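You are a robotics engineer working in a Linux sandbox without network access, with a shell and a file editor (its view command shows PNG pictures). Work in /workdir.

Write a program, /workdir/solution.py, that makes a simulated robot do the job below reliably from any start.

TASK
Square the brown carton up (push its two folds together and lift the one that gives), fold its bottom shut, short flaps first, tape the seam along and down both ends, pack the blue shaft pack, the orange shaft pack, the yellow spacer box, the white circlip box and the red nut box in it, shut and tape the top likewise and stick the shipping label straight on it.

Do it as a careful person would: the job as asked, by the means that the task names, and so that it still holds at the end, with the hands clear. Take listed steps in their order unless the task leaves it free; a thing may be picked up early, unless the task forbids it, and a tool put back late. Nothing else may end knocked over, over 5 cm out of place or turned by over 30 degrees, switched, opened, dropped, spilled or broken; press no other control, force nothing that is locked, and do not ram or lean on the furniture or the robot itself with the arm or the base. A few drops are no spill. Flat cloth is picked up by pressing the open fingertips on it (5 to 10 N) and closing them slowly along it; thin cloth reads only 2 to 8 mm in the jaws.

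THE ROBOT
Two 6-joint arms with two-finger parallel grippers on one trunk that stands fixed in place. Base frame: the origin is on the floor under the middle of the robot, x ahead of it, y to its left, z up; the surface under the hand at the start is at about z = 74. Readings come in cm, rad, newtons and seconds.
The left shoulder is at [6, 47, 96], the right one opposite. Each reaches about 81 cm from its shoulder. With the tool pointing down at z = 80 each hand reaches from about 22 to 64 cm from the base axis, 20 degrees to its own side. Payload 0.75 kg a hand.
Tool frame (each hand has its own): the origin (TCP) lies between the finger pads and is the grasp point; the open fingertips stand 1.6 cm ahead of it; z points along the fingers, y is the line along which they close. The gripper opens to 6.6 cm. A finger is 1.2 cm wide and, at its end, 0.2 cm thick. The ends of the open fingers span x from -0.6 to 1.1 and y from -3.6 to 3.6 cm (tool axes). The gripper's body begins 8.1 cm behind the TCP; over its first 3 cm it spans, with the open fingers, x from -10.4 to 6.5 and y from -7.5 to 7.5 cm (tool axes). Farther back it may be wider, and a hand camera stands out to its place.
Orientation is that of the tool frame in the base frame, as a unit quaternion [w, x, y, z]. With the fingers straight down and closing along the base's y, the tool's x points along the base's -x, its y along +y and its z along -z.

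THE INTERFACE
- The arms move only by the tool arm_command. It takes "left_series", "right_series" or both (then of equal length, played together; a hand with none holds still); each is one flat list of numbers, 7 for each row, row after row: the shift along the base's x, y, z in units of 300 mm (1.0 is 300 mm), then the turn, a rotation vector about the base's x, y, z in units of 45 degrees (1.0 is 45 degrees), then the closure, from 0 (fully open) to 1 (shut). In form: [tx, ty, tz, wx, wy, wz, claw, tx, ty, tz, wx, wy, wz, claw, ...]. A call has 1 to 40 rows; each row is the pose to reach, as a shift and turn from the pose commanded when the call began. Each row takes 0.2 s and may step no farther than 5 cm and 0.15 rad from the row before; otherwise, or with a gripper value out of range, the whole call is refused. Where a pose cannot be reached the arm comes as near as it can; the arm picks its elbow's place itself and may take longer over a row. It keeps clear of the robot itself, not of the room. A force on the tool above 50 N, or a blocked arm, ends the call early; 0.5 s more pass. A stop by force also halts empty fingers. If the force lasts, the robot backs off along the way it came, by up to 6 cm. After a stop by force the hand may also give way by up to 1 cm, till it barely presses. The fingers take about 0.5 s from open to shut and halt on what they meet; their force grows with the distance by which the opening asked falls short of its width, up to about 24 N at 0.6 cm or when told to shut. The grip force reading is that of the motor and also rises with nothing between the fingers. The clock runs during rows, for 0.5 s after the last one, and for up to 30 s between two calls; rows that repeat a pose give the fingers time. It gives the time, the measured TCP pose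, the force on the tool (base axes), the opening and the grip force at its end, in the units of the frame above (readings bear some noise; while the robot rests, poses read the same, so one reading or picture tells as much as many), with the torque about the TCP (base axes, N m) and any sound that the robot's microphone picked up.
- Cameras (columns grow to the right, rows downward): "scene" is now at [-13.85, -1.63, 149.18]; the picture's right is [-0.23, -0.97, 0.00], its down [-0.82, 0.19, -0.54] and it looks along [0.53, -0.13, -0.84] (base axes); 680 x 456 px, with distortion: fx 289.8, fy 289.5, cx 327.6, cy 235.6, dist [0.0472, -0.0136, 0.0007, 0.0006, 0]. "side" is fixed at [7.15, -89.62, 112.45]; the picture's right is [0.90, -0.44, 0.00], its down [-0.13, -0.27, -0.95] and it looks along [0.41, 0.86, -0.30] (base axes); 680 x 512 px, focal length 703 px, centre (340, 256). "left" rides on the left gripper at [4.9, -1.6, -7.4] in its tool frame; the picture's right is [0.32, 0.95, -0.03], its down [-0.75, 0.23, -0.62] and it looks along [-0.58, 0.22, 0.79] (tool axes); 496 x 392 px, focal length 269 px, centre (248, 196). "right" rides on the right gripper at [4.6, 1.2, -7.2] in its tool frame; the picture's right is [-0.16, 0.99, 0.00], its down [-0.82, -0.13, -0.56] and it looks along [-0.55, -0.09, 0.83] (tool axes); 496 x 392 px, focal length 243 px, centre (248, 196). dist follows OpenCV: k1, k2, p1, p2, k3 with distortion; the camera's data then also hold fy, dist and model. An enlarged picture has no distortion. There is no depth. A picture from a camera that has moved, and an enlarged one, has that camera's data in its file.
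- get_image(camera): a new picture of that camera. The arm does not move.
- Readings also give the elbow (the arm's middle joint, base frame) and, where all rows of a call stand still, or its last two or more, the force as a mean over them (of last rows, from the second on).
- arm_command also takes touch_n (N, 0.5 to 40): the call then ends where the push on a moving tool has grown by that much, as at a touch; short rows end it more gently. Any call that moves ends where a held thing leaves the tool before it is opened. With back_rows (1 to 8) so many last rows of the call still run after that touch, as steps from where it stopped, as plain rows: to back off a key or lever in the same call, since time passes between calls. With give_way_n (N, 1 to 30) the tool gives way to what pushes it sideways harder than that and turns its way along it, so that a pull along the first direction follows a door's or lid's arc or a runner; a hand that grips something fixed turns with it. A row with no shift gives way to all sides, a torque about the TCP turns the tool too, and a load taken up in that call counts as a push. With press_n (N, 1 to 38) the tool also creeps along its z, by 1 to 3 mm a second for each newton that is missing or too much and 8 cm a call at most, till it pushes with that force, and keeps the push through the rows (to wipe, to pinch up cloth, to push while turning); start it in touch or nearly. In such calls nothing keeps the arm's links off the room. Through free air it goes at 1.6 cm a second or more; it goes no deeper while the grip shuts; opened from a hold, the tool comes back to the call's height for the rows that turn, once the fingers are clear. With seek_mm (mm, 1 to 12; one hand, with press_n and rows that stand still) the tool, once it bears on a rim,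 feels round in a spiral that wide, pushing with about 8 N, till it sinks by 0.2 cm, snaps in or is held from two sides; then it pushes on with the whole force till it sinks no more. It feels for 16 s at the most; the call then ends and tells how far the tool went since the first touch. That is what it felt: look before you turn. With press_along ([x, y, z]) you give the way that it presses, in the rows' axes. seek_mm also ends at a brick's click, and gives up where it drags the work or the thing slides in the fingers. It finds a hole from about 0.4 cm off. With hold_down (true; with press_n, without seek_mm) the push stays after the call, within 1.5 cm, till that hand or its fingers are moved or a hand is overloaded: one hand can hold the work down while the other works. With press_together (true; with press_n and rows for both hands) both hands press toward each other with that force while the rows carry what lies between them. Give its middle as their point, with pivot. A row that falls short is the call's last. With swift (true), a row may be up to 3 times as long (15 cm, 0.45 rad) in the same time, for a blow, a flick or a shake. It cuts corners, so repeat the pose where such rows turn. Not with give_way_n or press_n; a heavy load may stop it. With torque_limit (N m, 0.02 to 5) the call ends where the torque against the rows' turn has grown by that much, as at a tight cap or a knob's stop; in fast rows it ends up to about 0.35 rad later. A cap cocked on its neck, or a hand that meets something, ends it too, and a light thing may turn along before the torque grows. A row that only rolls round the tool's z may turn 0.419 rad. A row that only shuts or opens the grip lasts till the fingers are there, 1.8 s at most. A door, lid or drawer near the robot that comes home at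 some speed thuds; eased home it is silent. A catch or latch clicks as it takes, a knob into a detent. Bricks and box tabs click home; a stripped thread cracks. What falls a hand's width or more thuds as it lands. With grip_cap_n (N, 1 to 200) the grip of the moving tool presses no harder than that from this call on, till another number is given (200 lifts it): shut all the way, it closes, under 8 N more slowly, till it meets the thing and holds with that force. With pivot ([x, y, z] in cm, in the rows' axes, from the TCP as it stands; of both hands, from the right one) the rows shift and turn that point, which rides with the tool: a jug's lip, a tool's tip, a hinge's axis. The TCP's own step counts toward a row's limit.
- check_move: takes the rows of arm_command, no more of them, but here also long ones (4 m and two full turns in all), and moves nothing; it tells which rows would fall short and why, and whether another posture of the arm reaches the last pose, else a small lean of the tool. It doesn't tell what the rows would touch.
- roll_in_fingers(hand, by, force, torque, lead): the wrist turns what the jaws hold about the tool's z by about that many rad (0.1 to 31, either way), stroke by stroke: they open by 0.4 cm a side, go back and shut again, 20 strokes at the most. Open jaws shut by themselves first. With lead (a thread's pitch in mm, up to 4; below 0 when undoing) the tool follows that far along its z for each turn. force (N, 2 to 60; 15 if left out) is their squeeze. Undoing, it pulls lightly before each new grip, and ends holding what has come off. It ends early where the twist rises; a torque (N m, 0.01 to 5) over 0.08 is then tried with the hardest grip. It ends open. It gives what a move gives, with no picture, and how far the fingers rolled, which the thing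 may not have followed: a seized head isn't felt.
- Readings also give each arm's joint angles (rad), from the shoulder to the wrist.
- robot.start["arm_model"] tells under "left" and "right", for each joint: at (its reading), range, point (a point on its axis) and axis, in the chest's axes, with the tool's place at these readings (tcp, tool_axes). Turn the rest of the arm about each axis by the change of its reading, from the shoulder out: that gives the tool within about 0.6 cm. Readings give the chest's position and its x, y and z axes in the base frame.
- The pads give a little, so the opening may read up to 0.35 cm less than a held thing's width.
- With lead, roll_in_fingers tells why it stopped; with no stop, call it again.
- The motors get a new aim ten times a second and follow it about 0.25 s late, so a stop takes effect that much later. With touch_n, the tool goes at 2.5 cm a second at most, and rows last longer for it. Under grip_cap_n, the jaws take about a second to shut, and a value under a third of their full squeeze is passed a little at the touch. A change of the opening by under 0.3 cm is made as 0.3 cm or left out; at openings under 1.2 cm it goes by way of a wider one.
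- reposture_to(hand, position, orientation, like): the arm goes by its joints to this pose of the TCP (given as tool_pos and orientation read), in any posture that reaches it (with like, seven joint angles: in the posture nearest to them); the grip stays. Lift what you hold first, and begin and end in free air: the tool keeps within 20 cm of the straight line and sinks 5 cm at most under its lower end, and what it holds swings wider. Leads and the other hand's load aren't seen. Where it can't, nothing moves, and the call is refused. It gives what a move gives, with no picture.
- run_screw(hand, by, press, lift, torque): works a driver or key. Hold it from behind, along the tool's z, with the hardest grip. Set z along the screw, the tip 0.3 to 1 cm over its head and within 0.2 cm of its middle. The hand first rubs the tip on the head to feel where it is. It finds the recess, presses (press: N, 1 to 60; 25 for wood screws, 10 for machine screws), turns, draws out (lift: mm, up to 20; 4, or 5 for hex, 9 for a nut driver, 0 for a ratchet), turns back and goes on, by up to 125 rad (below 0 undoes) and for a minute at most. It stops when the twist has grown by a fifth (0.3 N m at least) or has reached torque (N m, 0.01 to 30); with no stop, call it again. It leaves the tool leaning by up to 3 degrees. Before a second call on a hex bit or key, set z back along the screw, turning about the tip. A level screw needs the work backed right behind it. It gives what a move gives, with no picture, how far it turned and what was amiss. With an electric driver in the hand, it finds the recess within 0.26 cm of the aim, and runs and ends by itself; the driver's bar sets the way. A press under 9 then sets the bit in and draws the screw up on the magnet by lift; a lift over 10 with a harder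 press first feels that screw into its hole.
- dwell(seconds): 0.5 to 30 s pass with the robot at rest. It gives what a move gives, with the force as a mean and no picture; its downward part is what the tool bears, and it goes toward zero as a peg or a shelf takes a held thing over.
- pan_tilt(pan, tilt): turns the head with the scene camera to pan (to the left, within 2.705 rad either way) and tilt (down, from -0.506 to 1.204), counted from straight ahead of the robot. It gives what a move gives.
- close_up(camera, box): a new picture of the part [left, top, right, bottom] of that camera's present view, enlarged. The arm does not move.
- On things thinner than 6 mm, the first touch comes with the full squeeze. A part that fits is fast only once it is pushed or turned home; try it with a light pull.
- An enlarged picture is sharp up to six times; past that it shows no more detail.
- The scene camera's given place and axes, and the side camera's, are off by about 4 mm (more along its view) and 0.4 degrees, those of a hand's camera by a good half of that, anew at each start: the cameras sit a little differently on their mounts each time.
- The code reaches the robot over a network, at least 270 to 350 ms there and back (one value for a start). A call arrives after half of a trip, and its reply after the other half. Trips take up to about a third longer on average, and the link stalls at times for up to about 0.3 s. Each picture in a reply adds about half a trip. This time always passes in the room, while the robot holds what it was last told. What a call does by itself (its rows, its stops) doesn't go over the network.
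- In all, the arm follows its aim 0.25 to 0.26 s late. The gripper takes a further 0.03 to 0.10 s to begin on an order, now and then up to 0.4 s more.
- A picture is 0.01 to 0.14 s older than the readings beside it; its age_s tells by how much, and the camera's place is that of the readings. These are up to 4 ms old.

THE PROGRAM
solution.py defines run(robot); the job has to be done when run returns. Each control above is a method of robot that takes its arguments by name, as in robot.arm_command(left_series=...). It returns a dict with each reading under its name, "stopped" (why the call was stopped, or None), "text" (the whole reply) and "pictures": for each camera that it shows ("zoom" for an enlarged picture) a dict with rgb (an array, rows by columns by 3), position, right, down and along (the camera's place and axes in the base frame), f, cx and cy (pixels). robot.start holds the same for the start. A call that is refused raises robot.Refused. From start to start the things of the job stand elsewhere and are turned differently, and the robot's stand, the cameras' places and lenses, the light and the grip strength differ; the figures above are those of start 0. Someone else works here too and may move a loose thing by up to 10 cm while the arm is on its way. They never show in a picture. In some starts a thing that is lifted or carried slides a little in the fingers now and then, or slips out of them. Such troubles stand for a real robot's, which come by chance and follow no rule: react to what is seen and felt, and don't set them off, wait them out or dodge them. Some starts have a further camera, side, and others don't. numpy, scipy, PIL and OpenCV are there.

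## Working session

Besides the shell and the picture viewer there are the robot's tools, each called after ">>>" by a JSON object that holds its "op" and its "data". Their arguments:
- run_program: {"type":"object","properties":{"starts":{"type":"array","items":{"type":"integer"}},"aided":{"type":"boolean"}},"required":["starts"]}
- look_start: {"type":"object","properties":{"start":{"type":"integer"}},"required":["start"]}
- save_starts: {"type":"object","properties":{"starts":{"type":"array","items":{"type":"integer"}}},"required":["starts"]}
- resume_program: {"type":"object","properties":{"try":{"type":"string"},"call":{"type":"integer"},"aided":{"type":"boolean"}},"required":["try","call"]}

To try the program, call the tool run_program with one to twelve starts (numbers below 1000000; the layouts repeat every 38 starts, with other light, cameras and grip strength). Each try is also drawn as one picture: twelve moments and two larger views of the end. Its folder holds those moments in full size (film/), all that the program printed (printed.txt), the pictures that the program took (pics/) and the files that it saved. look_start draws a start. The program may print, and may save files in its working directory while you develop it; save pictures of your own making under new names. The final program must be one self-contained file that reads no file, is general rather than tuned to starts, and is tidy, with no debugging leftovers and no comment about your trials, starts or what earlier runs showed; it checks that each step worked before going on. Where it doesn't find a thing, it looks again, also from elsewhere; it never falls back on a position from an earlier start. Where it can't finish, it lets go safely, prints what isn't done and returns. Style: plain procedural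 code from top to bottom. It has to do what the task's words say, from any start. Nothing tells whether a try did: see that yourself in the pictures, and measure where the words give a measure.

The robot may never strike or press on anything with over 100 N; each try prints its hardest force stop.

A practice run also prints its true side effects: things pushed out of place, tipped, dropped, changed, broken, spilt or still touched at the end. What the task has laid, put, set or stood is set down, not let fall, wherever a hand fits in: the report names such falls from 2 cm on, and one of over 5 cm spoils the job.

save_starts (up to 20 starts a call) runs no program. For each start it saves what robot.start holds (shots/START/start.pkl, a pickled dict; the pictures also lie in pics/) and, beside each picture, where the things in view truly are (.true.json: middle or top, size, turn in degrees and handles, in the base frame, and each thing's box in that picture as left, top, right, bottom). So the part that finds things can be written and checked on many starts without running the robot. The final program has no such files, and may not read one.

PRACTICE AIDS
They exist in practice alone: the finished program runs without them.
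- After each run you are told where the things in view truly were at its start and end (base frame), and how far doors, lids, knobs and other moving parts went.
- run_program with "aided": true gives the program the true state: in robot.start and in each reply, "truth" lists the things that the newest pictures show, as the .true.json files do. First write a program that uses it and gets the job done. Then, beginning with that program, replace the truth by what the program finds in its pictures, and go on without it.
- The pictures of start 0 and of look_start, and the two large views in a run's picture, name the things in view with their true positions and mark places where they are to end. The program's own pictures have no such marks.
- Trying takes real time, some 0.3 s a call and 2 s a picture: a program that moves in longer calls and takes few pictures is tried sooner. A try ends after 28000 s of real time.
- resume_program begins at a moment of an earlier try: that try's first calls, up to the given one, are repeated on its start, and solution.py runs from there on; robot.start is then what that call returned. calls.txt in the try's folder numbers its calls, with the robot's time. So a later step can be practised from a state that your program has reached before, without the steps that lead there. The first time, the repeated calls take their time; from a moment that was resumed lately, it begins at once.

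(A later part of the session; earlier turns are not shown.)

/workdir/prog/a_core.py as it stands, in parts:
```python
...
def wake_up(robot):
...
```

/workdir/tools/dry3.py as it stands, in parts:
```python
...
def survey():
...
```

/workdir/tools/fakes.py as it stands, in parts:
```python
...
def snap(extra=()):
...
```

```bash
cd /workdir && cat prog/b_look.py prog/c_outline.py prog/d_things.py
```

```text
# ------------------------------------------------------------------ cameras

def as_view(picture, camera):
    """A picture with its camera's place and axes (columns: right, down, along) as reported."""
    return {"rgb": np.ascontiguousarray(picture["rgb"], np.uint8), "camera": camera,
            "place": np.array(picture["position"], float),
            "axes": np.array([picture["right"], picture["down"], picture["along"]], float).T,
            "focal": np.array([picture["f"], picture.get("fy", picture["f"])], float),
            "centre": np.array([picture["cx"], picture["cy"]], float) - 0.5,
            "dist": picture.get("dist", [0] * 5), "joints": {hand: joints_now(hand) for hand in HANDS},
            "openings": {hand: float(reading(hand, "width")) for hand in HANDS}}


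def camera_pose(view, correction=None):
    """Where a view's camera is, and its axes, by the calibration."""
    hand = view["camera"]
    if hand in HANDS:
        tip, axes = arm_points(hand, view["joints"][hand])[:2]
        read_tip, read_axes = arm_points(hand, view["joints"][hand], AS_BUILT)[:2]
        return tip + axes @ read_axes.T @ (view["place"] - read_tip), axes @ read_axes.T @ view["axes"]
    correction = world["camera"] if correction is None else correction
    return view["place"] + correction[:3], matrix_of(correction[3:]) @ view["axes"]


def project(view, points, pose=None):
    """Pixels (column, row) of points, and their depths."""
    place, axes = pose or camera_pose(view)
    local = (points - place) @ axes
    depth = np.maximum(local[..., 2], 0.5)
    x, y = local[..., 0] / depth, local[..., 1] / depth
    k1, k2, p1, p2, k3 = view["dist"]
    r2 = np.minimum(x * x + y * y, 2.5)
    radial = 1 + r2 * (k1 + r2 * (k2 + r2 * k3))
    bent = np.stack([x * radial + 2 * p1 * x * y + p2 * (r2 + 2 * x * x), y * radial + p1 * (r2 + 2 * y * y) + 2 * p2 * x * y], -1)
    return bent * view["focal"] + view["centre"], depth


def look(camera):
    view = as_view(ask("get_image", camera=camera)["pictures"][camera], camera)
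    if camera == "scene":
        world["overview"] = dict(view, rgb=None, shape=view["rgb"].shape)
    return view


def look_closely(points, border):
    """An enlarged scene picture that takes in the points and a border round them."""
    overview = world["overview"]
    size = np.array(overview["shape"][1::-1], float)
    pixels, depths = project(overview, np.reshape(points, (-1, 3)))
    span = np.ptp(pixels, axis=0) + 2 * border * overview["focal"] / depths.min()
    span = size * np.clip((span / size).max(), 1 / 6, 1)
    corner = np.clip((pixels.min(0) + pixels.max(0) - span) / 2, 0, size - span)
    box = [int(round(value)) for value in (*corner, *(corner + span))]
    return as_view(ask("close_up", camera="scene", box=box)["pictures"]["zoom"], "scene")
# ------------------------------------------------------------------ outlines in pictures

# Hue range and the ranges of saturation to try, both of log(red / green) and log(green / blue).
COLOURS = {"brown": (25, 80, [(0.17, 1.2), (0.2, 0.68)]), "blue": (190, 260, [(0.25, 2), (0.38, 2)]),
           "orange": (22, 60, [(0.45, 2), (0.62, 2)]), "yellow": (62, 100, [(0.4, 2), (0.62, 2)]),
           "red": (-25, 27, [(0.3, 2), (0.45, 2)]), "green": (130, 202, [(0.16, 2), (0.24, 2)])}


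def colour_logs(view, blur=0.8):
    """Logarithms of the colours, with the camera's colour cast taken out."""
    logs = np.log(cv2.GaussianBlur(view["rgb"].astype(np.float32), (0, 0), blur) + 8)
    if view["camera"] not in world["casts"]:
        pale = logs[(np.ptp(logs, axis=2) < 0.3) & (logs.max(2) < 5.5)]
        pale = pale[pale.mean(1) > np.percentile(pale.mean(1), 95) - 0.8]
        world["casts"][view["camera"]] = np.median(pale - pale.mean(1, keepdims=True), 0)
    return logs - world["casts"][view["camera"]]


def colour_masks(view, colour):
    """Several masks, from generous to strict, of what has this colour."""
    logs = colour_logs(view)
    warm, yellow = logs[..., 0] - logs[..., 1], logs[..., 1] - logs[..., 2]
    hue, saturation, light = (np.degrees(np.arctan2(yellow, warm)) + 60) % 360 - 60, np.hypot(warm, yellow), logs.mean(2)
    if colour == "white":
        brightest = np.percentile(light, 99.7)
        masks = [(saturation < 0.25) & (light > brightest - less) for less in (0.62, 0.5, 0.4, 0.31, 0.23, 0.16, 0.1)]
    else:
        low, high, ranges = COLOURS[colour]
        masks = [(hue > low) & (hue < high) & (saturation > least) & (saturation < most) for least, most in ranges]
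    return [cv2.medianBlur(mask.astype(np.uint8), 3) for mask in masks]


def pixels_per_cm(view, point):
    return view["focal"][0] / project(view, np.asarray(point))[1]


def point_at(view, pixel, height):
    """Where the line of sight through a pixel of an undistorted picture comes to this height."""
    place, axes = camera_pose(view)
    ray = axes @ np.append((pixel - view["centre"]) / view["focal"], 1)
    return place + ray * (height - place[2]) / min(ray[2], -1e-3)


def silhouette(view, parts):
    """Mask of a shape that is given as a list of convex parts, each by its corners."""
    mask = np.zeros(view["rgb"].shape[:2], np.uint8)
    for part in parts:
        cv2.fillConvexPoly(mask, cv2.convexHull(np.int32(16 * project(view, part)[0].clip(-9999, 9999))), 1, shift=4)
    return mask


def hidden_part(view, screens=()):
    """Mask of the picture's rim and of what the robot and the given convex parts may cover."""
    platform = [np.array([[x, y, 83.5] for x in (8, 18) for y in (-62, 62)])] * (view["camera"] == "scene")
    hidden = cv2.dilate(silhouette(view, [*screens, *platform]), np.ones((9, 9), np.uint8))
    cv2.rectangle(hidden, (0, 0), hidden.shape[::-1], 1, 6)
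    for hand in HANDS:
        middles, radii = arm_balls(hand, view["joints"][hand][None], view["openings"][hand], loaded=False)
        upper_arm = np.linspace(shoulder(hand), arm_points(hand, view["joints"][hand])[3], 6)
        pixels, depths = project(view, np.vstack([middles[0], upper_arm]))
        for pixel, depth, radius in zip(pixels, depths, 1.15 * np.r_[radii, [5] * 6] + 0.4):
            if depth > 1.3 * radius:
                cv2.circle(hidden, np.int32(pixel).tolist(), int(radius * view["focal"][0] / depth), 1, -1)
    return hidden > 0


def outline_gaps(view, pose, parts, pixels):
    """How many pixels outside a shape's outline each of the pixels lies."""
    gaps = []
    for part in parts:
        corners = project(view, part, pose)[0]
        corners = corners[cv2.convexHull(corners.astype(np.float32), returnPoints=False)[:, 0]]
        normals = unit((np.roll(corners, -1, 0) - corners) @ [[0, -1], [1, 0]] + 1e-12)
        gaps.append((pixels @ normals.T - (corners * normals).sum(1)).max(1))
    return np.min(gaps, 0)


def edge_pixels(mask, hidden):
    """The visible pixels on a mask's outer edges, and their outward directions."""
    contours = cv2.findContours(mask, cv2.RETR_EXTERNAL, cv2.CHAIN_APPROX_NONE)[0]
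    contours = [contour for contour in contours if len(contour) > 20]
    filled = cv2.GaussianBlur(cv2.drawContours(np.zeros(mask.shape, np.float32), contours, -1, 1, -1), (0, 0), 1.5)
    pixels = np.vstack([np.zeros((0, 2), int)] + [contour[:, 0] for contour in contours])
    columns, rows = pixels[~hidden[pixels[:, 1], pixels[:, 0]]].T
    outward = unit(1e-9 - np.stack(np.gradient(filled)[::-1], -1)[rows, columns])
    return np.column_stack([columns, rows]) + outward / 2, outward


def fit_outline(view, edges, hidden, shape, guesses, spread):
    """Fits shape(numbers) to edges, from the best of the guesses on, which hold to about spread.

    Gives the numbers, the share of the shape's visible outline that the edges confirm, and that share of its whole outline.
    """
    pose, middle = camera_pose(view), np.vstack(shape(guesses[0])).mean(0)
    scale = pixels_per_cm(view, middle)
    pixels, outward = (part[::max(1, int(0.2 * scale))] for part in edges)

    def matching(numbers, reach):
        gaps, beyond = outline_gaps(view, pose, shape(numbers), np.vstack([pixels, pixels + outward])).reshape(2, -1)
        return pixels[(np.abs(gaps) < reach * scale + 1) & (beyond - gaps > 0.8)]

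    def misfit(steps, near, reach):
        gaps = outline_gaps(view, pose, shape(guess + steps * spread), near) / (0.3 * reach * scale)
        return np.r_[np.sign(gaps) * np.sqrt(np.log1p(gaps ** 2)), steps]

    guess = np.array(max(guesses, key=lambda numbers: len(matching(numbers, 1.5))), float)
    steps = np.zeros(len(guess))
    for reach in (3.0, 1.0, 0.4):
        steps = least_squares(misfit, steps, args=(matching(guess + steps * spread, reach), reach), max_nfev=12, ftol=1e-3).x
    numbers = guess + steps * spread
    own = silhouette(view, shape(numbers))
    whole, visible = (edge_pixels(own, part)[0] for part in (np.zeros_like(hidden), hidden))
    confirmed = (cKDTree(edges[0]).query(visible)[0] < 0.17 * scale + 1).sum()
    return numbers, confirmed / (len(visible) + 1), confirmed / (len(whole) + 1)


def best_fit(view, colour, hidden, shape, guesses, spread):
    """The best fit of a shape to any of a colour's masks."""
    return max((fit_outline(view, edge_pixels(mask, hidden), hidden, shape, guesses, np.array(spread)) for mask in colour_masks(view, colour)),
               key=lambda fit: fit[1] * fit[2])
# ------------------------------------------------------------------ finding the things

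PACKS = ("blue shaft pack", "orange shaft pack")
BOXES = ("yellow spacer box", "white circlip box", "red nut box")
CARTON, GUN, LABEL = "brown carton", "red tape gun", "white shipping label"
HALF_SIZES = {**dict.fromkeys(PACKS, (12.3, 1.5, 1.4)), **dict.fromkeys(BOXES, (3.72, 2.5, 1.87)),
              CARTON: (21.5, 13.1, 0.77), GUN: (15.35, 6.25, 2.9), LABEL: (5.7, 3.8, 0.01)}
FEEDER_HEIGHT = 7.5
WORK_AREA = (np.array([49.0, -14.0, 78.0]), np.eye(3), np.array([30.0, 72.0, 9.0]))
HALF_LENGTH, HALF_WIDTH, BOARD, FLAP = 13.5, 8.0, 0.4, 8.0   # the carton's inside, its board and its flaps
HINGE_HEIGHTS = (5.1, 4.7, 5.1, 4.7)                         # above the walls' middle: near, right, far and left flap
OPEN, SHUT = (0, 0, 0, 0), (90, 90, 90, 90)                  # the angles of these flaps
MAT = 0.2
GUN_HUB = np.array([3.95, 1.05, 0.0])


def carton_blocks(middle, axes, upper, lower, corner_angle=90.0):
    """Each wall with its upper and its lower flap; upper and lower give the flaps' angles."""
    slant, blocks = heading(corner_angle), []
    for k, (along, hinge) in enumerate(zip((X, slant, -X, -slant), HINGE_HEIGHTS)):
        half, out = (HALF_LENGTH, HALF_WIDTH)[k % 2], np.array([along[1], -along[0], 0])
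        centre = (-HALF_WIDTH * slant, HALF_LENGTH * X, HALF_WIDTH * slant, -HALF_LENGTH * X)[k] + BOARD / 2 * out
        blocks.append((centre, [along, out, Z], [half, BOARD / 2, hinge]))
        for up, angle in ((Z, upper[k]), (-Z, lower[k])):
            c, s = cos_sin(angle)
            blocks.append((centre + hinge * up + (FLAP / 2 - 0.1) * (c * up - s * out), [along, c * out + s * up, c * up - s * out],
                           [half - 0.3, BOARD / 2, FLAP / 2 + 0.1]))
    return [(middle + axes @ centre, axes @ np.transpose(rows), np.array(half)) for centre, rows, half in blocks]


def as_parts(blocks):
    return [corners_of(*block) for block in blocks]


def gun_blocks(middle, axes):
    """The tape gun's handle, head and roll. Its x points to its head."""
    blocks = [([-8.15, -1.8, 0], 0, [6.6, 1.5, 1.3]), ([12, -3.6, 0], 0, [3.7, 2.8, 2.9])]
    blocks += [(GUN_HUB, yaw, [5.4, 2.2, 2.9]) for yaw in (0, 45, 90, 135)]
    return [(middle + axes @ centre, axes @ turn(Z, yaw), np.array(half)) for centre, yaw, half in blocks]


def gun_parts(middle, axes):
    """The tape gun's red parts: its handle and the hub of its roll."""
    rim = np.array([heading(angle) for angle in range(0, 360, 20)])
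    handle = [[x, -1.8 + i * y, j * z] for x in (-14.7, -1.6) for y, z in ((1.5, 0.8), (1.0, 1.3)) for i in (-1, 1) for j in (-1, 1)]
    return [middle + np.array(part) @ axes.T for part in (handle, GUN_HUB + 2.5 * Z + 3.75 * rim)]


def as_block(name, numbers):
    """Middle, axes and half sizes of a thing on the table, from its x, y, yaw, scale and extra height."""
    x, y, yaw, scale, lift = numbers
    half = scale * np.array(HALF_SIZES[name])
    return np.array([x, y, world["table"] + lift + (FEEDER_HEIGHT if name == LABEL else half[2])]), turn(Z, yaw), half


def looks_of(name, block):
    """The shapes that a thing's colour may take. Of a white box, any side may be as dark as the table."""
    middle, axes, _ = block
    corners = corners_of(*block)
    if name == CARTON:
        return [as_parts(carton_blocks(middle, axes @ turn(X, 90), OPEN, OPEN, 2.0))]
    if name == GUN:
        return [gun_parts(middle, axes)]
    if name == "white circlip box":
        return [[corners[[1, 3, 5, 7] + feet]] for feet in ([0, 2, 4, 6], [], [0, 2], [0, 4])]
    return [[corners]]


def sightings(name, view):
    """Fits of a thing to each patch of its colour in the work area: (merit, agreement, share seen, numbers)."""
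    hidden = hidden_part(view, as_parts(solids.get(CARTON, []) if name != CARTON else []))
    spread = np.array([3, 3, 30, 0.03 if name in BOXES else 1e-4, 1e-4 if world["table felt"] else 1.0])
    anchor = np.vstack(looks_of(name, as_block(name, [0, 0, 0, 1, 0]))[0][:1 if name == GUN else None]).mean(0)
    others = [block for other in PACKS + BOXES + (LABEL,) if other != name for block in solids.get(other, [])]
    for mask in colour_masks(view, name.split()[0]):
        edges = edge_pixels(mask, hidden)
        for contour in cv2.findContours(mask, cv2.RETR_EXTERNAL, cv2.CHAIN_APPROX_SIMPLE)[0]:
            if cv2.contourArea(contour) < 100:
                continue
            spot = point_at(view, np.array(cv2.minAreaRect(contour)[0]), anchor[2])
            area = cv2.contourArea(cv2.convexHull(contour)) / pixels_per_cm(view, spot) ** 2
            if not 5 < area < 12 * np.prod(HALF_SIZES[name][:2]) or gap_to(spot, [WORK_AREA]) > 0 or gap_to(spot, others) < 0.5:
                continue
            guesses = [[*(spot - turn(Z, yaw) @ anchor)[:2], yaw, 1, 0] for yaw in range(-180, 180, 12)]
            if name in things and gap_to(spot, [things[name]]) < 1:
                guesses.append([*things[name][0][:2], yaw_of(things[name][1][:, 0]), 1, 0])
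            for k in range(len(looks_of(name, as_block(name, guesses[0])))):
                numbers, agreement, seen = fit_outline(view, edges, hidden, lambda n: looks_of(name, as_block(name, n))[k], guesses, spread)
                yield agreement ** 2 * seen * area ** 0.15, agreement, seen, numbers


def note_place(name, block):
    things[name] = middle, axes, _ = block
    solids[name] = gun_blocks(middle, axes) if name == GUN else [block]
    if name == LABEL:
        solids[name].append((middle + axes @ [2.6, 0, -FEEDER_HEIGHT / 2], axes, np.array([6, 6, FEEDER_HEIGHT / 2])))


def spotted(name, view, least_seen):
    """Looks for a thing in one view and, if enough of its outline shows, notes where it is."""
    fits = [fit for fit in sightings(name, view) if fit[1] > 0.7 and fit[2] > least_seen]
    dev_view("spot_" + name.split()[0] + name.split()[-1], view)  # dev
    if not fits:
        note("not spotted", name, view["camera"])  # dev
        return False
    numbers = max(fits, key=lambda fit: fit[0])[3]
    if name != GUN and heading(numbers[2]) @ (X if name == LABEL else -Y) < 0:
        numbers[2] += 180
    note_place(name, as_block(name, numbers))
    dev_spotted(name, view, max(fits, key=lambda fit: fit[0])[1:])  # dev
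    return True


def look_around(pan=-0.15):
    """Turns the head to the work area and gives views of its left, middle and right part."""
    ask("pan_tilt", pan=pan, tilt=0.85)
    look("scene")
    middle, axes, half = WORK_AREA
    return [look_closely(corners_of(middle + y * Y, axes, [half[0] - 4, half[1] - 42, 0]), 0) for y in (0, 40, -40)]


def searched_out(name, views):
    """Looks closely at the likeliest patches in wide views until one of them is the thing."""
    fits = sorted((fit for view in views for fit in sightings(name, view)), key=lambda fit: -fit[0])
    tried = []
    for block in (as_block(name, fit[3]) for fit in fits):
        if len(tried) < 4 and all(length(block[0] - place) > 6 for place in tried):
            tried.append(block[0])
            if spotted(name, look_closely(corners_of(*block), 5), 0.6):
                return True
    return False


def peek(hand, target):
    """Brings a hand's camera above a point and gives its view, or None where the arm cannot get there."""
    away = unit((target - shoulder(hand)) * FLAT)
    for back, height, angle in itertools.product((4, 10, 16), (20, 27), (-15, 0, 15)):
        pose = (target - back * away + height * Z, tool(lean(away, angle), x=-away), FULL_OPENING)
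        if room_along(hand, [pose]) > 3:
            travel(hand, [pose])
            return look(hand)
    return None


def find(name):
    """Finds a thing on the table, where it was last seen or elsewhere, and gives its middle, axes and half sizes."""
    if name in things and spotted(name, look_closely(corners_of(*things[name]), 5), 0.6):
        return things[name]
    free_hands = [hand for hand in HANDS if not arms[hand]["holds"]]
    spots = [things[name][0]] if name in things else []
    for pan in (-0.15, 0.1):
        for spot in spots:
            hand = min(free_hands, key=lambda hand: length(spot - shoulder(hand)))
            view = peek(hand, spot)
            if view and spotted(name, view, 0.5):
                return things[name]
        for hand in free_hands:
            park(hand)
        if searched_out(name, look_around(pan)):
            return things[name]
        spots = [np.array([x, y, world["table"]]) for y in (35, 8, -18, -45) for x in (32, 60)]
    raise Trouble(f"the {name} is not to be found")
```

```bash
cd /workdir && cat prog/i_take.py prog/n_run.py prog/g_carry.py prog/h_shut.py
```

```text
# ------------------------------------------------------------------ taking things and setting them down

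GUN_GRIP, GUN_ROLLER, GUN_HANDLE = np.array([-3.4, -1.8, -2.1]), np.array([14.5, -5.15, 0.0]), 2.4
WEIGHTS = {**dict.fromkeys(PACKS, 5.5), **dict.fromkeys(BOXES, 1.5), GUN: 3.5, LABEL: 0.0}
SQUEEZES = {**dict.fromkeys(PACKS, 20), **dict.fromkeys(BOXES, 12), GUN: 200}


def check_unmoved(hand, name):
    """Looks at a thing from the hand that is about to take it."""
    before = corners_of(*things[name])
    if not spotted(name, look(hand), 0.35):
        spotted(name, look_closely(before, 14), 0.35)
    if cKDTree(before).query(corners_of(*things[name]))[0].max() > 1.8:
        raise Trouble(f"the {name} was moved")


def gripped(hand, name):
    width = GUN_HANDLE if name == GUN else 2 * things[name][2][1]
    return -1.0 < reading(hand, "width") - width < 1.4


def balls_of(blocks):
    """Rows of x, y, z and radius of balls that fill the blocks."""
    return np.array([[*(middle + way * axes[:, 0]), length(half[1:])] for middle, axes, half in blocks
                     for way in np.linspace(-1, 1, int(half[0] / half[1]) + 1) * (half[0] - half[1])])


def note_grip(hand, name, frame):
    """Notes that a hand holds a thing whose middle and axes are now as the frame gives them."""
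    (tip, fingers), (middle, axes) = pose_now(hand), frame[:2]
    balls = balls_of(gun_blocks(middle, axes) if name == GUN else [(middle, axes, things[name][2])])
    balls[:, :3] = (balls[:, :3] - tip) @ fingers
    arms[hand].update({"holds": name, "grip": ((tip - middle) @ axes, axes.T @ fingers), "load": balls, "weight": WEIGHTS[name],
                       "weight point": (middle - tip) @ fingers, "working point": (middle + axes @ GUN_ROLLER * (name == GUN) - tip) @ fingers})
    solids.pop(name, None)


def close_on(hand, name):
    """Shuts the jaws on a thing, which squares itself up between them."""
    if pose_now(hand)[0][2] > pose_sent(hand)[0][2] + 0.8:
        raise Trouble(f"the fingers do not get round the {name}")
    set_jaws(0, [hand], SQUEEZES[name])
    show("grip " + name, [hand])  # dev
    if not gripped(hand, name):
        raise Trouble(f"the {name} is not in the jaws")
    (tip, fingers), (middle, axes, _) = pose_now(hand), things[name]
    squared = matrix_of(np.cross(axes[:, 1], fingers[:, 1]) * np.sign(axes[:, 1] @ fingers[:, 1])) @ axes
    offset = (tip - middle) @ axes * [1, 0, 1] + GUN_GRIP * Y * (name == GUN)
    note_grip(hand, name, (tip - squared @ offset, squared))


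def take(hand, name, route):
    """Takes a thing and lifts it. route() gives the poses that lead to the grip, from where the thing was last seen."""
    travel(hand, route())
    check_unmoved(hand, name)
    move(**{hand: route()[1:2]})
    move(step=0.7, hold=1, **{hand: route()[2:]})
    close_on(hand, name)
    move(step=0.5, hold=2, **{hand: [shifted(hand, 2 * Z)]})
    show("trial", [hand]); note("strength", strength_to_spare(hand, *pose_now(hand), WEIGHTS[name]), arms[hand]["strength"])  # dev
    if pose_now(hand)[0][2] < pose_sent(hand)[0][2] - 1.2:
        arms[hand]["strength"] -= 6 + min(strength_to_spare(hand, *pose_now(hand), WEIGHTS[name]), 6)
        move(step=0.5, **{hand: [shifted(hand, -2 * Z)]})
        raise Trouble(f"the {name} is too heavy at this reach")
    move(step=0.8, **{hand: [shifted(hand, (8 if name == GUN else 3) * Z)]})
    show("lifted", [hand])  # dev
    if not gripped(hand, name):
        raise Trouble(f"the {name} has slipped out")


def holding_at(hand, frame):
    """The pose that brings what a hand holds to this middle and these axes."""
    return in_frame(frame, *arms[hand]["grip"], arms[hand]["opening"])


def carried_frame(hand):
    (tip, fingers), (offset, grip) = pose_now(hand), arms[hand]["grip"]
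    return tip - fingers @ grip.T @ offset, fingers @ grip.T


def see_in_hand(hand):
    """Corrects the noted grip by a picture, since a thing may slide or swing between the pads."""
    name, (middle, axes), grip = arms[hand]["holds"], carried_frame(hand), arms[hand]["grip"][0]
    if not gripped(hand, name):
        raise Trouble(f"the {name} has slipped out")

    def block(numbers):
        turned = axes @ matrix_of(np.radians(numbers[3:]))
        return middle + axes @ (grip + numbers[:3]) - turned @ grip, turned, things[name][2]

    def shape(numbers):
        return looks_of(name, block(numbers))[0]

    guesses = [np.array([0, 0, 0, 0, swing, 0]) for swing in (0, 6, -6, 12, -12, 18, -18, 25, -25, 33, -33)]
    view = look_closely(np.vstack(shape(guesses[0])), 5)
    hidden = hidden_part(view, as_parts(solids[CARTON]) if middle[2] < things[CARTON][0][2] + 5 else ())
    numbers, agreement, seen = best_fit(view, name.split()[0], hidden, shape, guesses, [0.6, 0.15, 0.6, 3, 8, 0.5])
    dev_view("held", view, parts=shape(numbers)); note("in hand", name, numbers, agreement, seen, dev_off(name, block(numbers)))  # dev
    if agreement > 0.65 and seen > 0.25:
        note_grip(hand, name, block(numbers))


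def put_down(hand, frame):
    """Sets what a hand holds on the table, with this middle and these axes."""
    name, (middle, axes) = arms[hand]["holds"], frame[:2]
    route = [holding_at(hand, (middle + up * Z, axes)) for up in (10 if name == GUN else 5, 3, 0)]
    travel(hand, route)
    move(step=1, **{hand: route[1:2]})
    move(step=0.5, hold=1, **{hand: route[2:]})
    release(hand, FULL_OPENING)
    note_place(name, (middle, axes, things[name][2]))
    move(step=1.2, **{hand: [shifted(hand, 7 * unit(Z - pose_sent(hand)[1][:, 2]))]})


def release(hand, opening):
    let_go_of_load(hand)
    move(hold=1, **{hand: [pose_sent(hand)]})
    set_jaws(opening, [hand])
# ------------------------------------------------------------------ the job

def back_away(hand):
    """Draws a hand back from what it is near, by the way that leaves it most room."""
    arm = arms[hand]
    for _ in range(4):
        if clearance(hand, arm["joints"][None], arm["opening"])[0] > 2.5:
            return
        back = -pose_sent(hand)[1][:, 2]
        ways = [unit(way) for way in (back + 0.2 * Z, back + Z, Z, Z + unit(shoulder(hand) - pose_sent(hand)[0]))]
        room, way = max(((sum(room_along(hand, [shifted(hand, far * way)]) for far in (1.5, 3, 5)), way) for way in ways), key=lambda pair: pair[0])
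        if room > -50:
            move(step=0.8, **{hand: [shifted(hand, 5 * way)]})


def free_hand(hand):
    """Puts back what a hand still holds, lets go of the rest and parks the arm."""
    name = arms[hand]["holds"]
    if name and gripped(hand, name) and carried_frame(hand)[0][2] > things[name][0][2] + 1:
        back_away(hand)
        put_down(hand, things[name])
    else:
        release(hand, min(float(reading(hand, "width")) + 2.5, FULL_OPENING))
        if name:
            note_place(name, things[name])
    back_away(hand)
    park(hand)


def free_hands():
    """Brings both hands clear after a step has gone wrong."""
    for action in [lambda: exert(left=0 * Z, right=0 * Z)] + [functools.partial(free_hand, hand) for hand in HANDS[::-1] * 2]:
        try:
            action()
        except Trouble as trouble:
            note("RECOVERY", str(trouble))  # dev
            print(f"While clearing the hands: {trouble}.")


def seal():
    fold_shut()
    tape_seam()


def run(robot):
    wake_up(robot)
    steps = [("finding the things", survey),
             ("making room", make_room),
             ("squaring the carton up", square_up),
             ("standing it on its top", lambda: carry_by_flaps(world["packing place"])),
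             ("bringing it to the taping place", lambda: carry_by_flaps(world["taping place"])),
             ("shutting and taping its bottom", seal),
             ("bringing it to the packing place", lambda: carry_by_ends(world["packing place"])),
             ("turning it over", lambda: carry_by_ends(world["packing place"], 1)),
             ("spreading its flaps", splay_flaps),
             *[(f"packing the {name}", functools.partial(pack, name)) for name in PACKS + BOXES],
             ("bringing it back to the taping place", lambda: carry_by_flaps(world["taping place"], 0.5, 7)),
             ("shutting and taping its top", seal),
             ("sticking the label on", stick_label)]
    failures = 0
    steps = dev_steps(steps)  # dev
    while steps and failures < 5:
        try:
            steps[0][1]()
            steps, failures = steps[1:], 0
            DEV["left"] = len(steps); ckpt(steps[0][0] if steps else "DONE")  # dev
        except Trouble as trouble:
            dev_trouble(trouble)  # dev
            print(f"Trouble in {steps[0][0]}: {trouble}.")
            failures += 1
            free_hands()
    if steps:
        print("Not done: " + ", ".join(title for title, _ in steps) + ".")
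# ------------------------------------------------------------------ carrying the carton

def standing_frame(x, y, yaw):
    """Middle and axes of the standing carton: on its open flaps or, once it is turned over, on its bottom."""
    return np.array([x, y, world["table"] + MAT + (HINGE_HEIGHTS[0] + FLAP if world["lower flaps"] == OPEN else CARTON_HALF[2])]), turn(Z, yaw)


def note_standing(place):
    things[CARTON] = (*standing_frame(*place), CARTON_HALF)
    solids[CARTON] = carton_blocks(*standing_frame(*place), world["upper flaps"], world["lower flaps"])


def see_standing(*likely_flaps):
    """Looks at the standing carton; gives its middle, u and w, and notes the angles of its upper flaps."""
    middle, axes, _ = things[CARTON]
    numbers = fit_carton(lambda n: carton_blocks(*standing_frame(*n[:3]), np.minimum(n[4:], 92), world["lower flaps"], n[3]),
                         [np.array([*middle[:2], yaw_of(axes[:, 0]), 90, *flaps]) for flaps in likely_flaps or [world["upper flaps"]]],
                         [2, 2, 8, 3 if world["lower flaps"] == OPEN else 0.5, 12, 12, 12, 12])
    things[CARTON] = middle, axes, _ = (*standing_frame(*numbers[:3]), CARTON_HALF)
    world["upper flaps"] = np.minimum(numbers[4:], 90)
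    return middle, axes[:, 0], axes[:, 1]


def come_to_carton(plan):
    """Takes hands to the start of the routes that plan() gives as {hand: poses}; anew if the carton was moved meanwhile."""
    for _ in range(4):
        routes, (middle, axes, half) = plan(), things[CARTON]
        for hand in routes:
            travel(hand, routes[hand])
        if axes[2, 2] > 0.5:
            see_standing()
        else:
            see_lying(middle - HALF_LENGTH * axes[:, 0], axes[:, 0], [90])
        if length(corners_of(*things[CARTON]) - corners_of(middle, axes, half)).max() < 0.8:
            return routes
    raise Trouble("the carton does not keep still")


def along(routes, first, last, **how):
    """Moves the hands along a stretch of {hand: poses}."""
    move(**how, **{hand: poses[first:last] for hand, poses in routes.items()})


def on_short_flap(hand, middle, axes, pitch, splay, back=0.0, opening=0.0):
    """The pose in which a hand pinches the upper short flap on its side, clear of the far flap."""
    flap = turn(Y, -SIDE[hand] * splay)
    fingers = flap @ turn(X, -pitch) @ tool(-Z, x=-Y)
    tip = [-SIDE[hand] * END, np.interp(pitch, [0, 25, 37, 49], [0, 3, 1.8, 0]), HINGE_HEIGHTS[1]] + 4.9 * flap[:, 2]
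    return middle + axes @ (tip + back * fingers[:, 2] / fingers[2, 2]), axes @ fingers, opening


def carrying_route(hand, goal, lift, pitch, splay):
    """Poses that come at a short flap, lift the carton, stand it at the goal and leave it."""
    middle, axes, _ = things[CARTON]
    start, tilt = np.array([*middle[:2], yaw_of(axes[:, 0])]), 90 * (axes[2, 2] < 0.5)
    frames = [(middle + lift * Z, axes)]
    for t in np.linspace(0.1, 1, 10):
        place, level = standing_frame(*(start + t * (goal - start)))
        c, s = cos_sin(tilt * (1 - t))
        frames.append((place + (lift + CARTON_HALF[1] * s + (HINGE_HEIGHTS[0] + FLAP) * (c - 1)) * Z, level @ turn(X, tilt * (1 - t))))
    return ([on_short_flap(hand, middle, axes, pitch, splay, back, 5.8) for back in (4.6, 0)]
            + [on_short_flap(hand, *frame, pitch, splay) for frame in frames + [standing_frame(*goal)]]
            + [on_short_flap(hand, *standing_frame(*goal), angle, splay, back, 4.5) for angle, back in ((pitch, 0), (min(pitch, -10), 5.5))])


def carry_by_flaps(goal, lift=1.5, bearing=0.0):
    """Takes the lying or standing carton by its short flaps and stands it at the goal (x, y, yaw)."""
    best_pitch = 25 if things[CARTON][1][2, 2] < 0.5 else -5
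    grips = sorted(itertools.product(range(-29, 50, 6), (10, 16, 4)), key=lambda grip: abs(grip[0] - best_pitch) + 3 * abs(grip[1] - 10))

    def route_of(hand):
        return carrying_route(hand, goal, lift, *roomiest(hand, grips, lambda *grip: carrying_route(hand, goal, lift, *grip), AT_WORK))

    routes = come_to_carton(lambda: {hand: route_of(hand) for hand in HANDS})
    along(routes, 1, 2)
    set_jaws(0, HANDS)
    show("pinch")  # dev
    along(routes, 2, 3, step=0.4, push=dict.fromkeys(HANDS, bearing * Z))
    along(routes, 3, -3, step=1.5, swing=5)
    show("carried"); look("scene"); angles()  # dev
    along(routes, -3, -2, step=0.4, push=dict.fromkeys(HANDS, 0 * Z))
    along(routes, -2, -1, hold=2)
    along(routes, -1, None)
    note_standing(goal)
# ------------------------------------------------------------------ folding the flaps

def on_carton(tip, fingers, opening, hand="right"):
    """A pose that is given in the carton's own frame; for the left hand, turned by half a turn about the carton's middle."""
    middle, axes, _ = things[CARTON]
    axes = axes @ turn(Z, 180 * (hand == "left"))
    return middle + axes @ tip, axes @ fingers, opening


def with_both(pose, rows, **how):
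    """Moves both hands through pose(hand, *row) for each of the rows."""
    move(**how, **{hand: [pose(hand, *row) for row in rows] for hand in HANDS})


def behind_short_flap(hand, angle, back=0.0):
    """A pose with both fingertips on the outside of a short flap."""
    return on_carton([END + back, 0, HINGE_HEIGHTS[1]] + turn(Y, -angle) @ [0.7, 0, 5], tool(lean(-X, 50), x=-Z), 5.6, hand)


def astride_long_flap(hand, roll, opening, up, back=0.0, aside=3.2):
    """A pose with one finger outside a long flap and the other, whose place is given, over the short flap beside it."""
    fingers = turn(Y, 62) @ turn(Z, -roll) @ tool(-Z, x=X)
    return on_carton([END - 4.3 + back, -aside, HINGE_HEIGHTS[1] + up] + opening / 2 * fingers[:, 1], fingers, opening, hand)


def astride_seam(up, opening, across=0.0, slant=45.0):
    """The left hand's pose with a fingertip over each long flap."""
    return on_carton([-11, across, CARTON_HALF[2] + 0.3 + up], tool(lean(X, slant), x=-X), opening)


def crease_short_flaps():
    """Folds both short flaps in at once, so that the pushes balance. They spring back half way."""
    routes = come_to_carton(lambda: {hand: [behind_short_flap(hand, -20, back) for back in (3, 1)]
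                                     + [behind_short_flap(hand, angle) for angle in (0, 22, 45, 70, 90, 110)] for hand in HANDS})
    along(routes, 1, None, step=0.8)
    look("scene"); angles("shorts")  # dev
    with_both(behind_short_flap, [(80,), (45,), (45, 7)], step=1.2)


def draw_long_flaps_over():
    """Each hand holds a short flap down with one finger, and draws a long flap over it with the other."""
    near, _, far, _ = world["upper flaps"]
    see_standing((near, 55, far, 55))
    aside = 4.6 - 6 * np.tan(np.radians(np.clip(min(world["upper flaps"][::2]), -25, 10)))
    with_both(astride_long_flap, [(20, 6.6, up, back, aside) for up, back in ((4.3, 7.5), (4.3, 2), (3.2, 0))] + [(20, 6.6, -0.8)], step=1.2)
    exert(left=-12 * Z, right=-12 * Z)
    with_both(astride_long_flap, [(35, 6.6, -0.3), (48, 6.6, 0), (62, 6.6, 0.2), (80, 6.6, 0.3)], step=1)
    show("rolled"); look("scene"); angles()  # dev
    with_both(astride_long_flap, [(80, 4.6, 0.3), (80, 2.2, 0.3)], step=0.3, hold=3)
    show("closed")  # dev
    see_standing((65, 90, 65, 90), (30, 90, 30, 90))


def press_long_flaps_down():
    """The left hand takes both long flaps over from above, and presses them shut once the right hand is out."""
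    move(step=0.5, hold=1, push={"left": 0 * Z}, left=[astride_long_flap("left", 80, 6.6, 0.4)])
    move(step=1.2, left=[astride_long_flap("left", 80, 6.6, up, back) for up, back in ((0.8, 0), (0.9, 4), (1.2, 8))])
    see_standing((65, 90, 33, 86))
    route = [astride_seam(up, 6.6, across) for up, across in ((10, 3.5), (6, 3), (5.2, 0), (2.6, 0))]
    travel("left", route)
    move(step=0.8, left=route[1:])
    look("scene"); angles("astride")  # dev
    move(step=0.4, hold=1, push={"right": 0 * Z}, right=[astride_long_flap("right", 80, 4.5, 0.3)])
    move(step=1, right=[astride_long_flap("right", 80, 4.5, up, back) for up, back in ((0.5, 0), (0.7, 4), (1.1, 8))])
    look("scene"); angles("out")  # dev
    move(step=0.6, left=[astride_seam(1, 6.6), astride_seam(0, 5)])
    exert(left=-12 * Z)


def fold_shut():
    """Folds the short flaps in and the long ones over them. The left hand stays and holds these down."""
    see_standing()
    crease_short_flaps()
    draw_long_flaps_over()
    ckpt()  # dev
    press_long_flaps_down()
    park("right")
    see_standing(SHUT, (45, 90, 90, 90), (90, 90, 45, 90))
    show("held", ["left"])  # dev
```

```bash
cd /workdir && cat /tmp/p.py; cat tools/dryall.sh; cat tools/dry3.py; cat tools/fakes.py; cat tools/snaps.py; cat /tmp/all.txt | cut -c1-170 | head -60
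```

```text
def note(*a):
    if a[0]=='draw': print(a[1][0],a[2][0],a[3],a[4],a[5][2])
    if a[0]=='plan': print(a[1][0].upper(),a[2][0][0])
    if a[0]=='aside': print('as',a[1][0])
def job(robot):
    wake_up(robot); survey(); make_room(); world['lower flaps']=SHUT; world['upper flaps']=(-13,-15,-9,-15); note_standing(world['packing place']+[0.7,0,0])
    for h in HANDS: arms[h]['strength']=float(os.environ.get('S',126))
    for n in PACKS+BOXES: pack(n)
#!/bin/bash
# dryall.sh exp.py [starts]: two processes; output sorted in /tmp/all.txt
cd /workdir; E=$1; shift; S=${@:-$(seq 0 37)}; export OMP_NUM_THREADS=1 OPENBLAS_NUM_THREADS=1; rm -f /tmp/dry_*.txt
echo $S | tr ' ' '\n' | xargs -P2 -I{} sh -c "timeout ${T:-200} python3 -u tools/dry3.py $E {} > /tmp/dry_{}.txt 2>&1"
for s in $S; do echo "[$s] $(sed 's/ shaft pack//; s/ spacer box\| circlip box\| nut box//; s/.run:[0-9]*., //g; s/.dev_trouble:[0-9]*., //; s/^ *//' /tmp/dry_$s.txt | tr '\n' ';')"; done > /tmp/all.txt
# dry3.py exp.py starts... : ideal robot, vision replaced by expectation
import sys; A=sys.argv[1:]
exec(open('/workdir/tools/env.py').read())
sys.path.insert(0,'/workdir/tools'); from lay import truth
V=os.environ.get('V')
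def note(*a):
    if V and re.search(V,str(a[0])): print('  ',*map(_f,a))
def show(*a): pass
def angles(*a): pass
def ckpt(n=''): DEV['stage']=n
class Rb:
    Refused=KeyError
    def rd(s): return dict(link['readings'],text='',stopped=None,clock=Rb.t,pictures=dict(Rb.start['pictures'],zoom=Rb.start['pictures']['scene']))
    def arm_command(s,**kw):
        for h in HANDS:
            if h+'_series' in kw:
                r=np.array(kw[h+'_series']).reshape(-1,7); r=np.vstack([np.zeros(7),r]); R=matrix_of(r[:,3:6]*np.pi/4)
                assert len(r)<=41 and length(np.diff(r[:,:3],axis=0)).max()*30<=5 and angle_between(R[1:],R[:-1]).max()<=0.15,'step'
        Rb.t+=0.2*len(r)+0.7
        return s.rd()
    def __getattr__(s,n): return lambda **kw:s.rd()
def dev_moved(h,row,stop,o): link['readings'][h+'_joint angles']=list(np.insert(row[6:12],2,0))
def survey():
    T=truth(Rb.s); world['table']=T['yellow spacer box']['foot_top_z'][0] if 'yellow spacer box' in T else 74; world['table felt']=True
    solids["back of the table"] = [([102, 0, 90], np.eye(3), [25, 100, 25])]; look('scene')
    for n in HALF_SIZES:
        t=T.get(n.replace('white ship','ship'))
        if not t: continue
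        c=np.array(t['centre'])+(8*heading(t['yaw']) if n==CARTON else 0); yaw=t['yaw']+90*(n==LABEL)
        if n!=GUN and heading(yaw)@(X if n==LABEL else -Y)<0: yaw+=180
        note_place(n,as_block(n,[*c[:2],yaw,t['size'][0]/7.44 if n in BOXES else 1,0]))
    note_place(GUN,as_block(GUN,[*json.load(open('/workdir/tools/guns.json'))[str(Rb.s)],1,0])); m=json.load(open('/workdir/tools/mats.json'))[str(Rb.s)]; note_table(np.array([*m[:2],world['table']]),turn(Z,m[2]))
def find(n): return things[n]
def fit_carton(blocks,guesses,spread): solids[CARTON]=blocks(guesses[0]); return guesses[0]
if os.path.exists('/workdir/tools/fakes.py'): exec(open('/workdir/tools/fakes.py').read())
exec(open(A[0]).read())
for s in (range(38) if A[1]=='all' else map(int,A[1:])):
    Rb.s=s; Rb.t=0; Rb.start=pickle.load(open(f'/workdir/shots/{s}/start.pkl','rb')); DEV['n']=0; DEV.pop('left',0); t0=time.time()
    try: job(Rb()); print(s,'ok',round(Rb.t),DEV['n'],round(time.time()-t0,1))
    except Trouble as e: snap(); print(s,'TROUBLE',e,[f'{f.name}:{f.lineno}' for f in traceback.extract_tb(e.__traceback__)][1:])
def explain(hand,poses,ignore=AT_WORK):
    points,axes,op=waypoints({hand:poses+poses[-1:]},3.0,10.0)[hand]; o=postures_for(hand,points,axes); m=joint_margin(o)
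    for k in range(len(o)): print(hand,points[k],o[k,0],o[k,1,3:],m[k],clearance(hand,o[k,:1],op.max(),ignore))
if os.environ.get('X'):
    _mr=most_room
    def most_room(hand,options,route,ignore=(),enough=1.5):
        options=list(options); r=_mr(hand,options,route,ignore,enough)
        if r[0]<0: print(r); explain(hand,route(*r[1]),ignore); sys.exit()
        return r
def spotted(n,*a):
    note_place(n,things[n]); return True
def dev_gun(*a): pass
def gripped(*a): return True
def heard(s): return 9
def see_in_hand(h): pass
def dev_inside(h): pass
def worst(hand,poses,ignore=AT_WORK):
    p,a,op=waypoints({hand:poses+poses[-1:]},3.0,10.0)[hand]; j=joint_path(hand,p,a)
    if j is None:
        o=postures_for(hand,p,a); m=joint_margin(o).max(1); k=m.argmin(); return 'unreach %d/%d'%(k,len(m)),o[k,0].round(2),round(m[k],2)
    c=clearance(hand,j,op.max(),ignore); k=c.argmin(); P,r=arm_balls(hand,j[k:k+1],op.max()); P=P[0]
    g={n:gap_to(P,b)-r for n,b in solids.items() if n not in ignore}; g['plat']=np.hypot(np.maximum(P[:,0]-18,0),np.maximum(P[:,2]-83.5,0))-1.2-r
    if 'table' not in ignore: g['table']=P[:,2]-world['table']-r
    n=min(g,key=lambda n:g[n].min()); return '%.1f at %d/%d'%(c[k],k,len(c)),n,int(g[n].argmin()),round(float(g[n].min()),1)
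def dev_label(t): pass

def snap(extra=()):
    k=4; im=np.full((290,400,3),255,np.uint8)
    def px(p): return np.int32(np.c_[(55-p[:,1])*k,(86-p[:,0])*k])
    def poly(b,c,t=-1):
        h=cv2.convexHull(px(corners_of(*b))); cv2.fillConvexPoly(im,h,c) if t<0 else cv2.polylines(im,[h],True,c,1)
    col={'blue':(0,80,255),'orange':(255,140,0),'yellow':(220,200,0),'white':(150,150,150),'red':(230,0,0),'brown':(200,160,110)}
    poly(world['table top'],(232,232,240)); poly(world['mat'],(200,230,200))
    for n in things:
        for b in solids.get(n,[]): poly(b,(40,40,40) if n==LABEL else col[n.split()[0]],1 if b[2][2]<0.1 else -1)
    for P in ('packing place','taping place'): poly((*standing_frame(*world[P]),CARTON_HALF),(0,150,0),1)
    for b in extra: poly(b,(255,0,255),1)
    for h in HANDS: cv2.circle(im,px(shoulder(h)[None])[0].tolist(),int(58*k),(170,170,255),1)
    cv2.putText(im,str(Rb.s),(3,285),0,0.6,(0,0,0),2); cv2.rectangle(im,(0,0),(399,289),(0,0,0),1); np.save(f'/tmp/snap_{Rb.s}.npy',im)
import sys; A=sys.argv[1:]
exec(open('/workdir/tools/env.py').read())
mont([np.load(f'/tmp/snap_{s}.npy') for s in A],4)
[3] as y;b r -1 LLLLLpL -36;B r;3 TROUBLE the orange is out of reach ['job:8', 'pack:246', 'draw_nearer:171', 'drawing_plan:166'];
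[6] as r;B r;6 TROUBLE the orange is out of reach ['job:8', 'pack:246', 'draw_nearer:171', 'drawing_plan:166'];
[15] as r;15 TROUBLE the blue is out of reach ['job:8', 'pack:246', 'draw_nearer:171', 'drawing_plan:166'];
[18] as y;18 TROUBLE the blue is out of reach ['job:8', 'pack:246', 'draw_nearer:171', 'drawing_plan:166'];
[21] as y;21 TROUBLE the blue is out of reach ['job:8', 'pack:246', 'draw_nearer:171', 'drawing_plan:166'];
[25] as w;b r 1 RRRppRppp 36;B r;25 TROUBLE the orange is out of reach ['job:8', 'pack:246', 'draw_nearer:171', 'drawing_plan:166'];
[26] as y;b r -1 LLLLLpLLp -36;B r;26 TROUBLE the orange is out of reach ['job:8', 'pack:246', 'draw_nearer:171', 'drawing_plan:166'];
[4] as y;as w;as r;b r -1 LLLL -9;B r;o r 1 RppRppppRp -27;O r;Y l;4 TROUBLE no hand can bring the white to the carton ['job:8', 'pack:250'];
[8] as y;as r;b r 1 ppppRpp 27;B r;o r -1 LLL 0;O r;8 TROUBLE no hand can bring the yellow to the carton ['job:8', 'pack:250'];
[10] as y;as w;as r;B r;o r 1 ppppp 0;O r;Y l;W l;10 TROUBLE no hand can bring the red to the carton ['job:8', 'pack:250'];
[11] as w;b r 1 ppR 0;B r;o r 1 pppppp 0;O r;Y l;W l;11 TROUBLE no hand can bring the red to the carton ['job:8', 'pack:250'];
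[19] as y;as w;19 TROUBLE the red is in the carton's way ['job:6', 'make_room:233'];
[24] as y;as w;as r;b r 1 pppp -27;B r;O r;24 TROUBLE no hand can bring the yellow to the carton ['job:8', 'pack:250'];
[31] as y;B r;o r 1 ppRpppRp -9;O r;Y l;31 TROUBLE no hand can bring the white to the carton ['job:8', 'pack:250'];
[35] as w;35 TROUBLE the red is in the carton's way ['job:6', 'make_room:233'];
[36] as y;as r;36 TROUBLE the white is in the carton's way ['job:6', 'make_room:233'];
```

```bash
cd /workdir && cat > /tmp/m.py <<'E'
def job(robot):
    wake_up(robot); survey(); snap()
E
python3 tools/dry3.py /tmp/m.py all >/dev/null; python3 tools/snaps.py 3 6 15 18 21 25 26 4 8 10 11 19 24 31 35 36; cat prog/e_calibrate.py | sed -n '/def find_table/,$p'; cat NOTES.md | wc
```

```text
def find_table():
    """Finds the green mat, and with it the table's edges and two places for the carton that both hands reach."""
    def shape(numbers):
        return [corners_of(np.array([*numbers[:2], world["table"] + MAT]), turn(Z, numbers[2]), [24, 15, 0])]

    middle, axes, _ = things[CARTON]
    guesses = [np.add([*middle[:2], yaw_of(axes[:, 0])], shift) for shift in itertools.product((-4, 0, 4), range(-6, 7, 3), range(-20, 21, 5))]
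    view = look_closely(corners_of(*things[CARTON]), 10)
    hidden = hidden_part(view, as_parts([block for name in things for block in solids[name]]))
    (x, y, yaw), agreement, _ = best_fit(view, "green", hidden, shape, guesses, [3, 3, 10])
    dev_view("mat", view, parts=shape([x, y, yaw])); note("mat", x, y, yaw, agreement, _)  # dev
    if agreement < 0.5:
        raise Trouble("the mat is not to be found")
    note_table(np.array([x, y, world["table"]]), turn(Z, yaw))


def note_table(mat_middle, axes):
    """The table's top goes on for 30 cm to the left of the mat, and for 3 cm in front of it."""
    world["mat"] = (mat_middle, axes, np.array([24.0, 15.0, 99.0]))
    world["table top"] = (mat_middle + 17 * axes[:, 1], axes, np.array([54.0, 35.0, 99.0]))
    front = mat_middle - 18 * axes[:, 1]
    edge = front[0] - (front[1] + 4) * axes[0, 0] / axes[1, 0]
    ahead = max(np.clip(edge - 23, -2, 0), edge - 30)
    world["packing place"] = np.array([35 + ahead, 0.6 * ahead, -90])
    world["taping place"] = np.array([max(37.5, edge + 7.7), -15, -52.5])


def survey():
    """Finds all things roughly, calibrates clear of them, and then finds them exactly."""
    solids["back of the table"] = [([102, 0, 90], np.eye(3), [25, 100, 25])]
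    names = (CARTON, LABEL, GUN, *PACKS, *sorted(BOXES, key=lambda name: "white" in name))
    views = look_around()
    for name in names:
        if not searched_out(name, views):
            find(name)
    calibrate()
    feel_table()
    for name in names:
        find(name)
    find_table()
     23     580    3765
```

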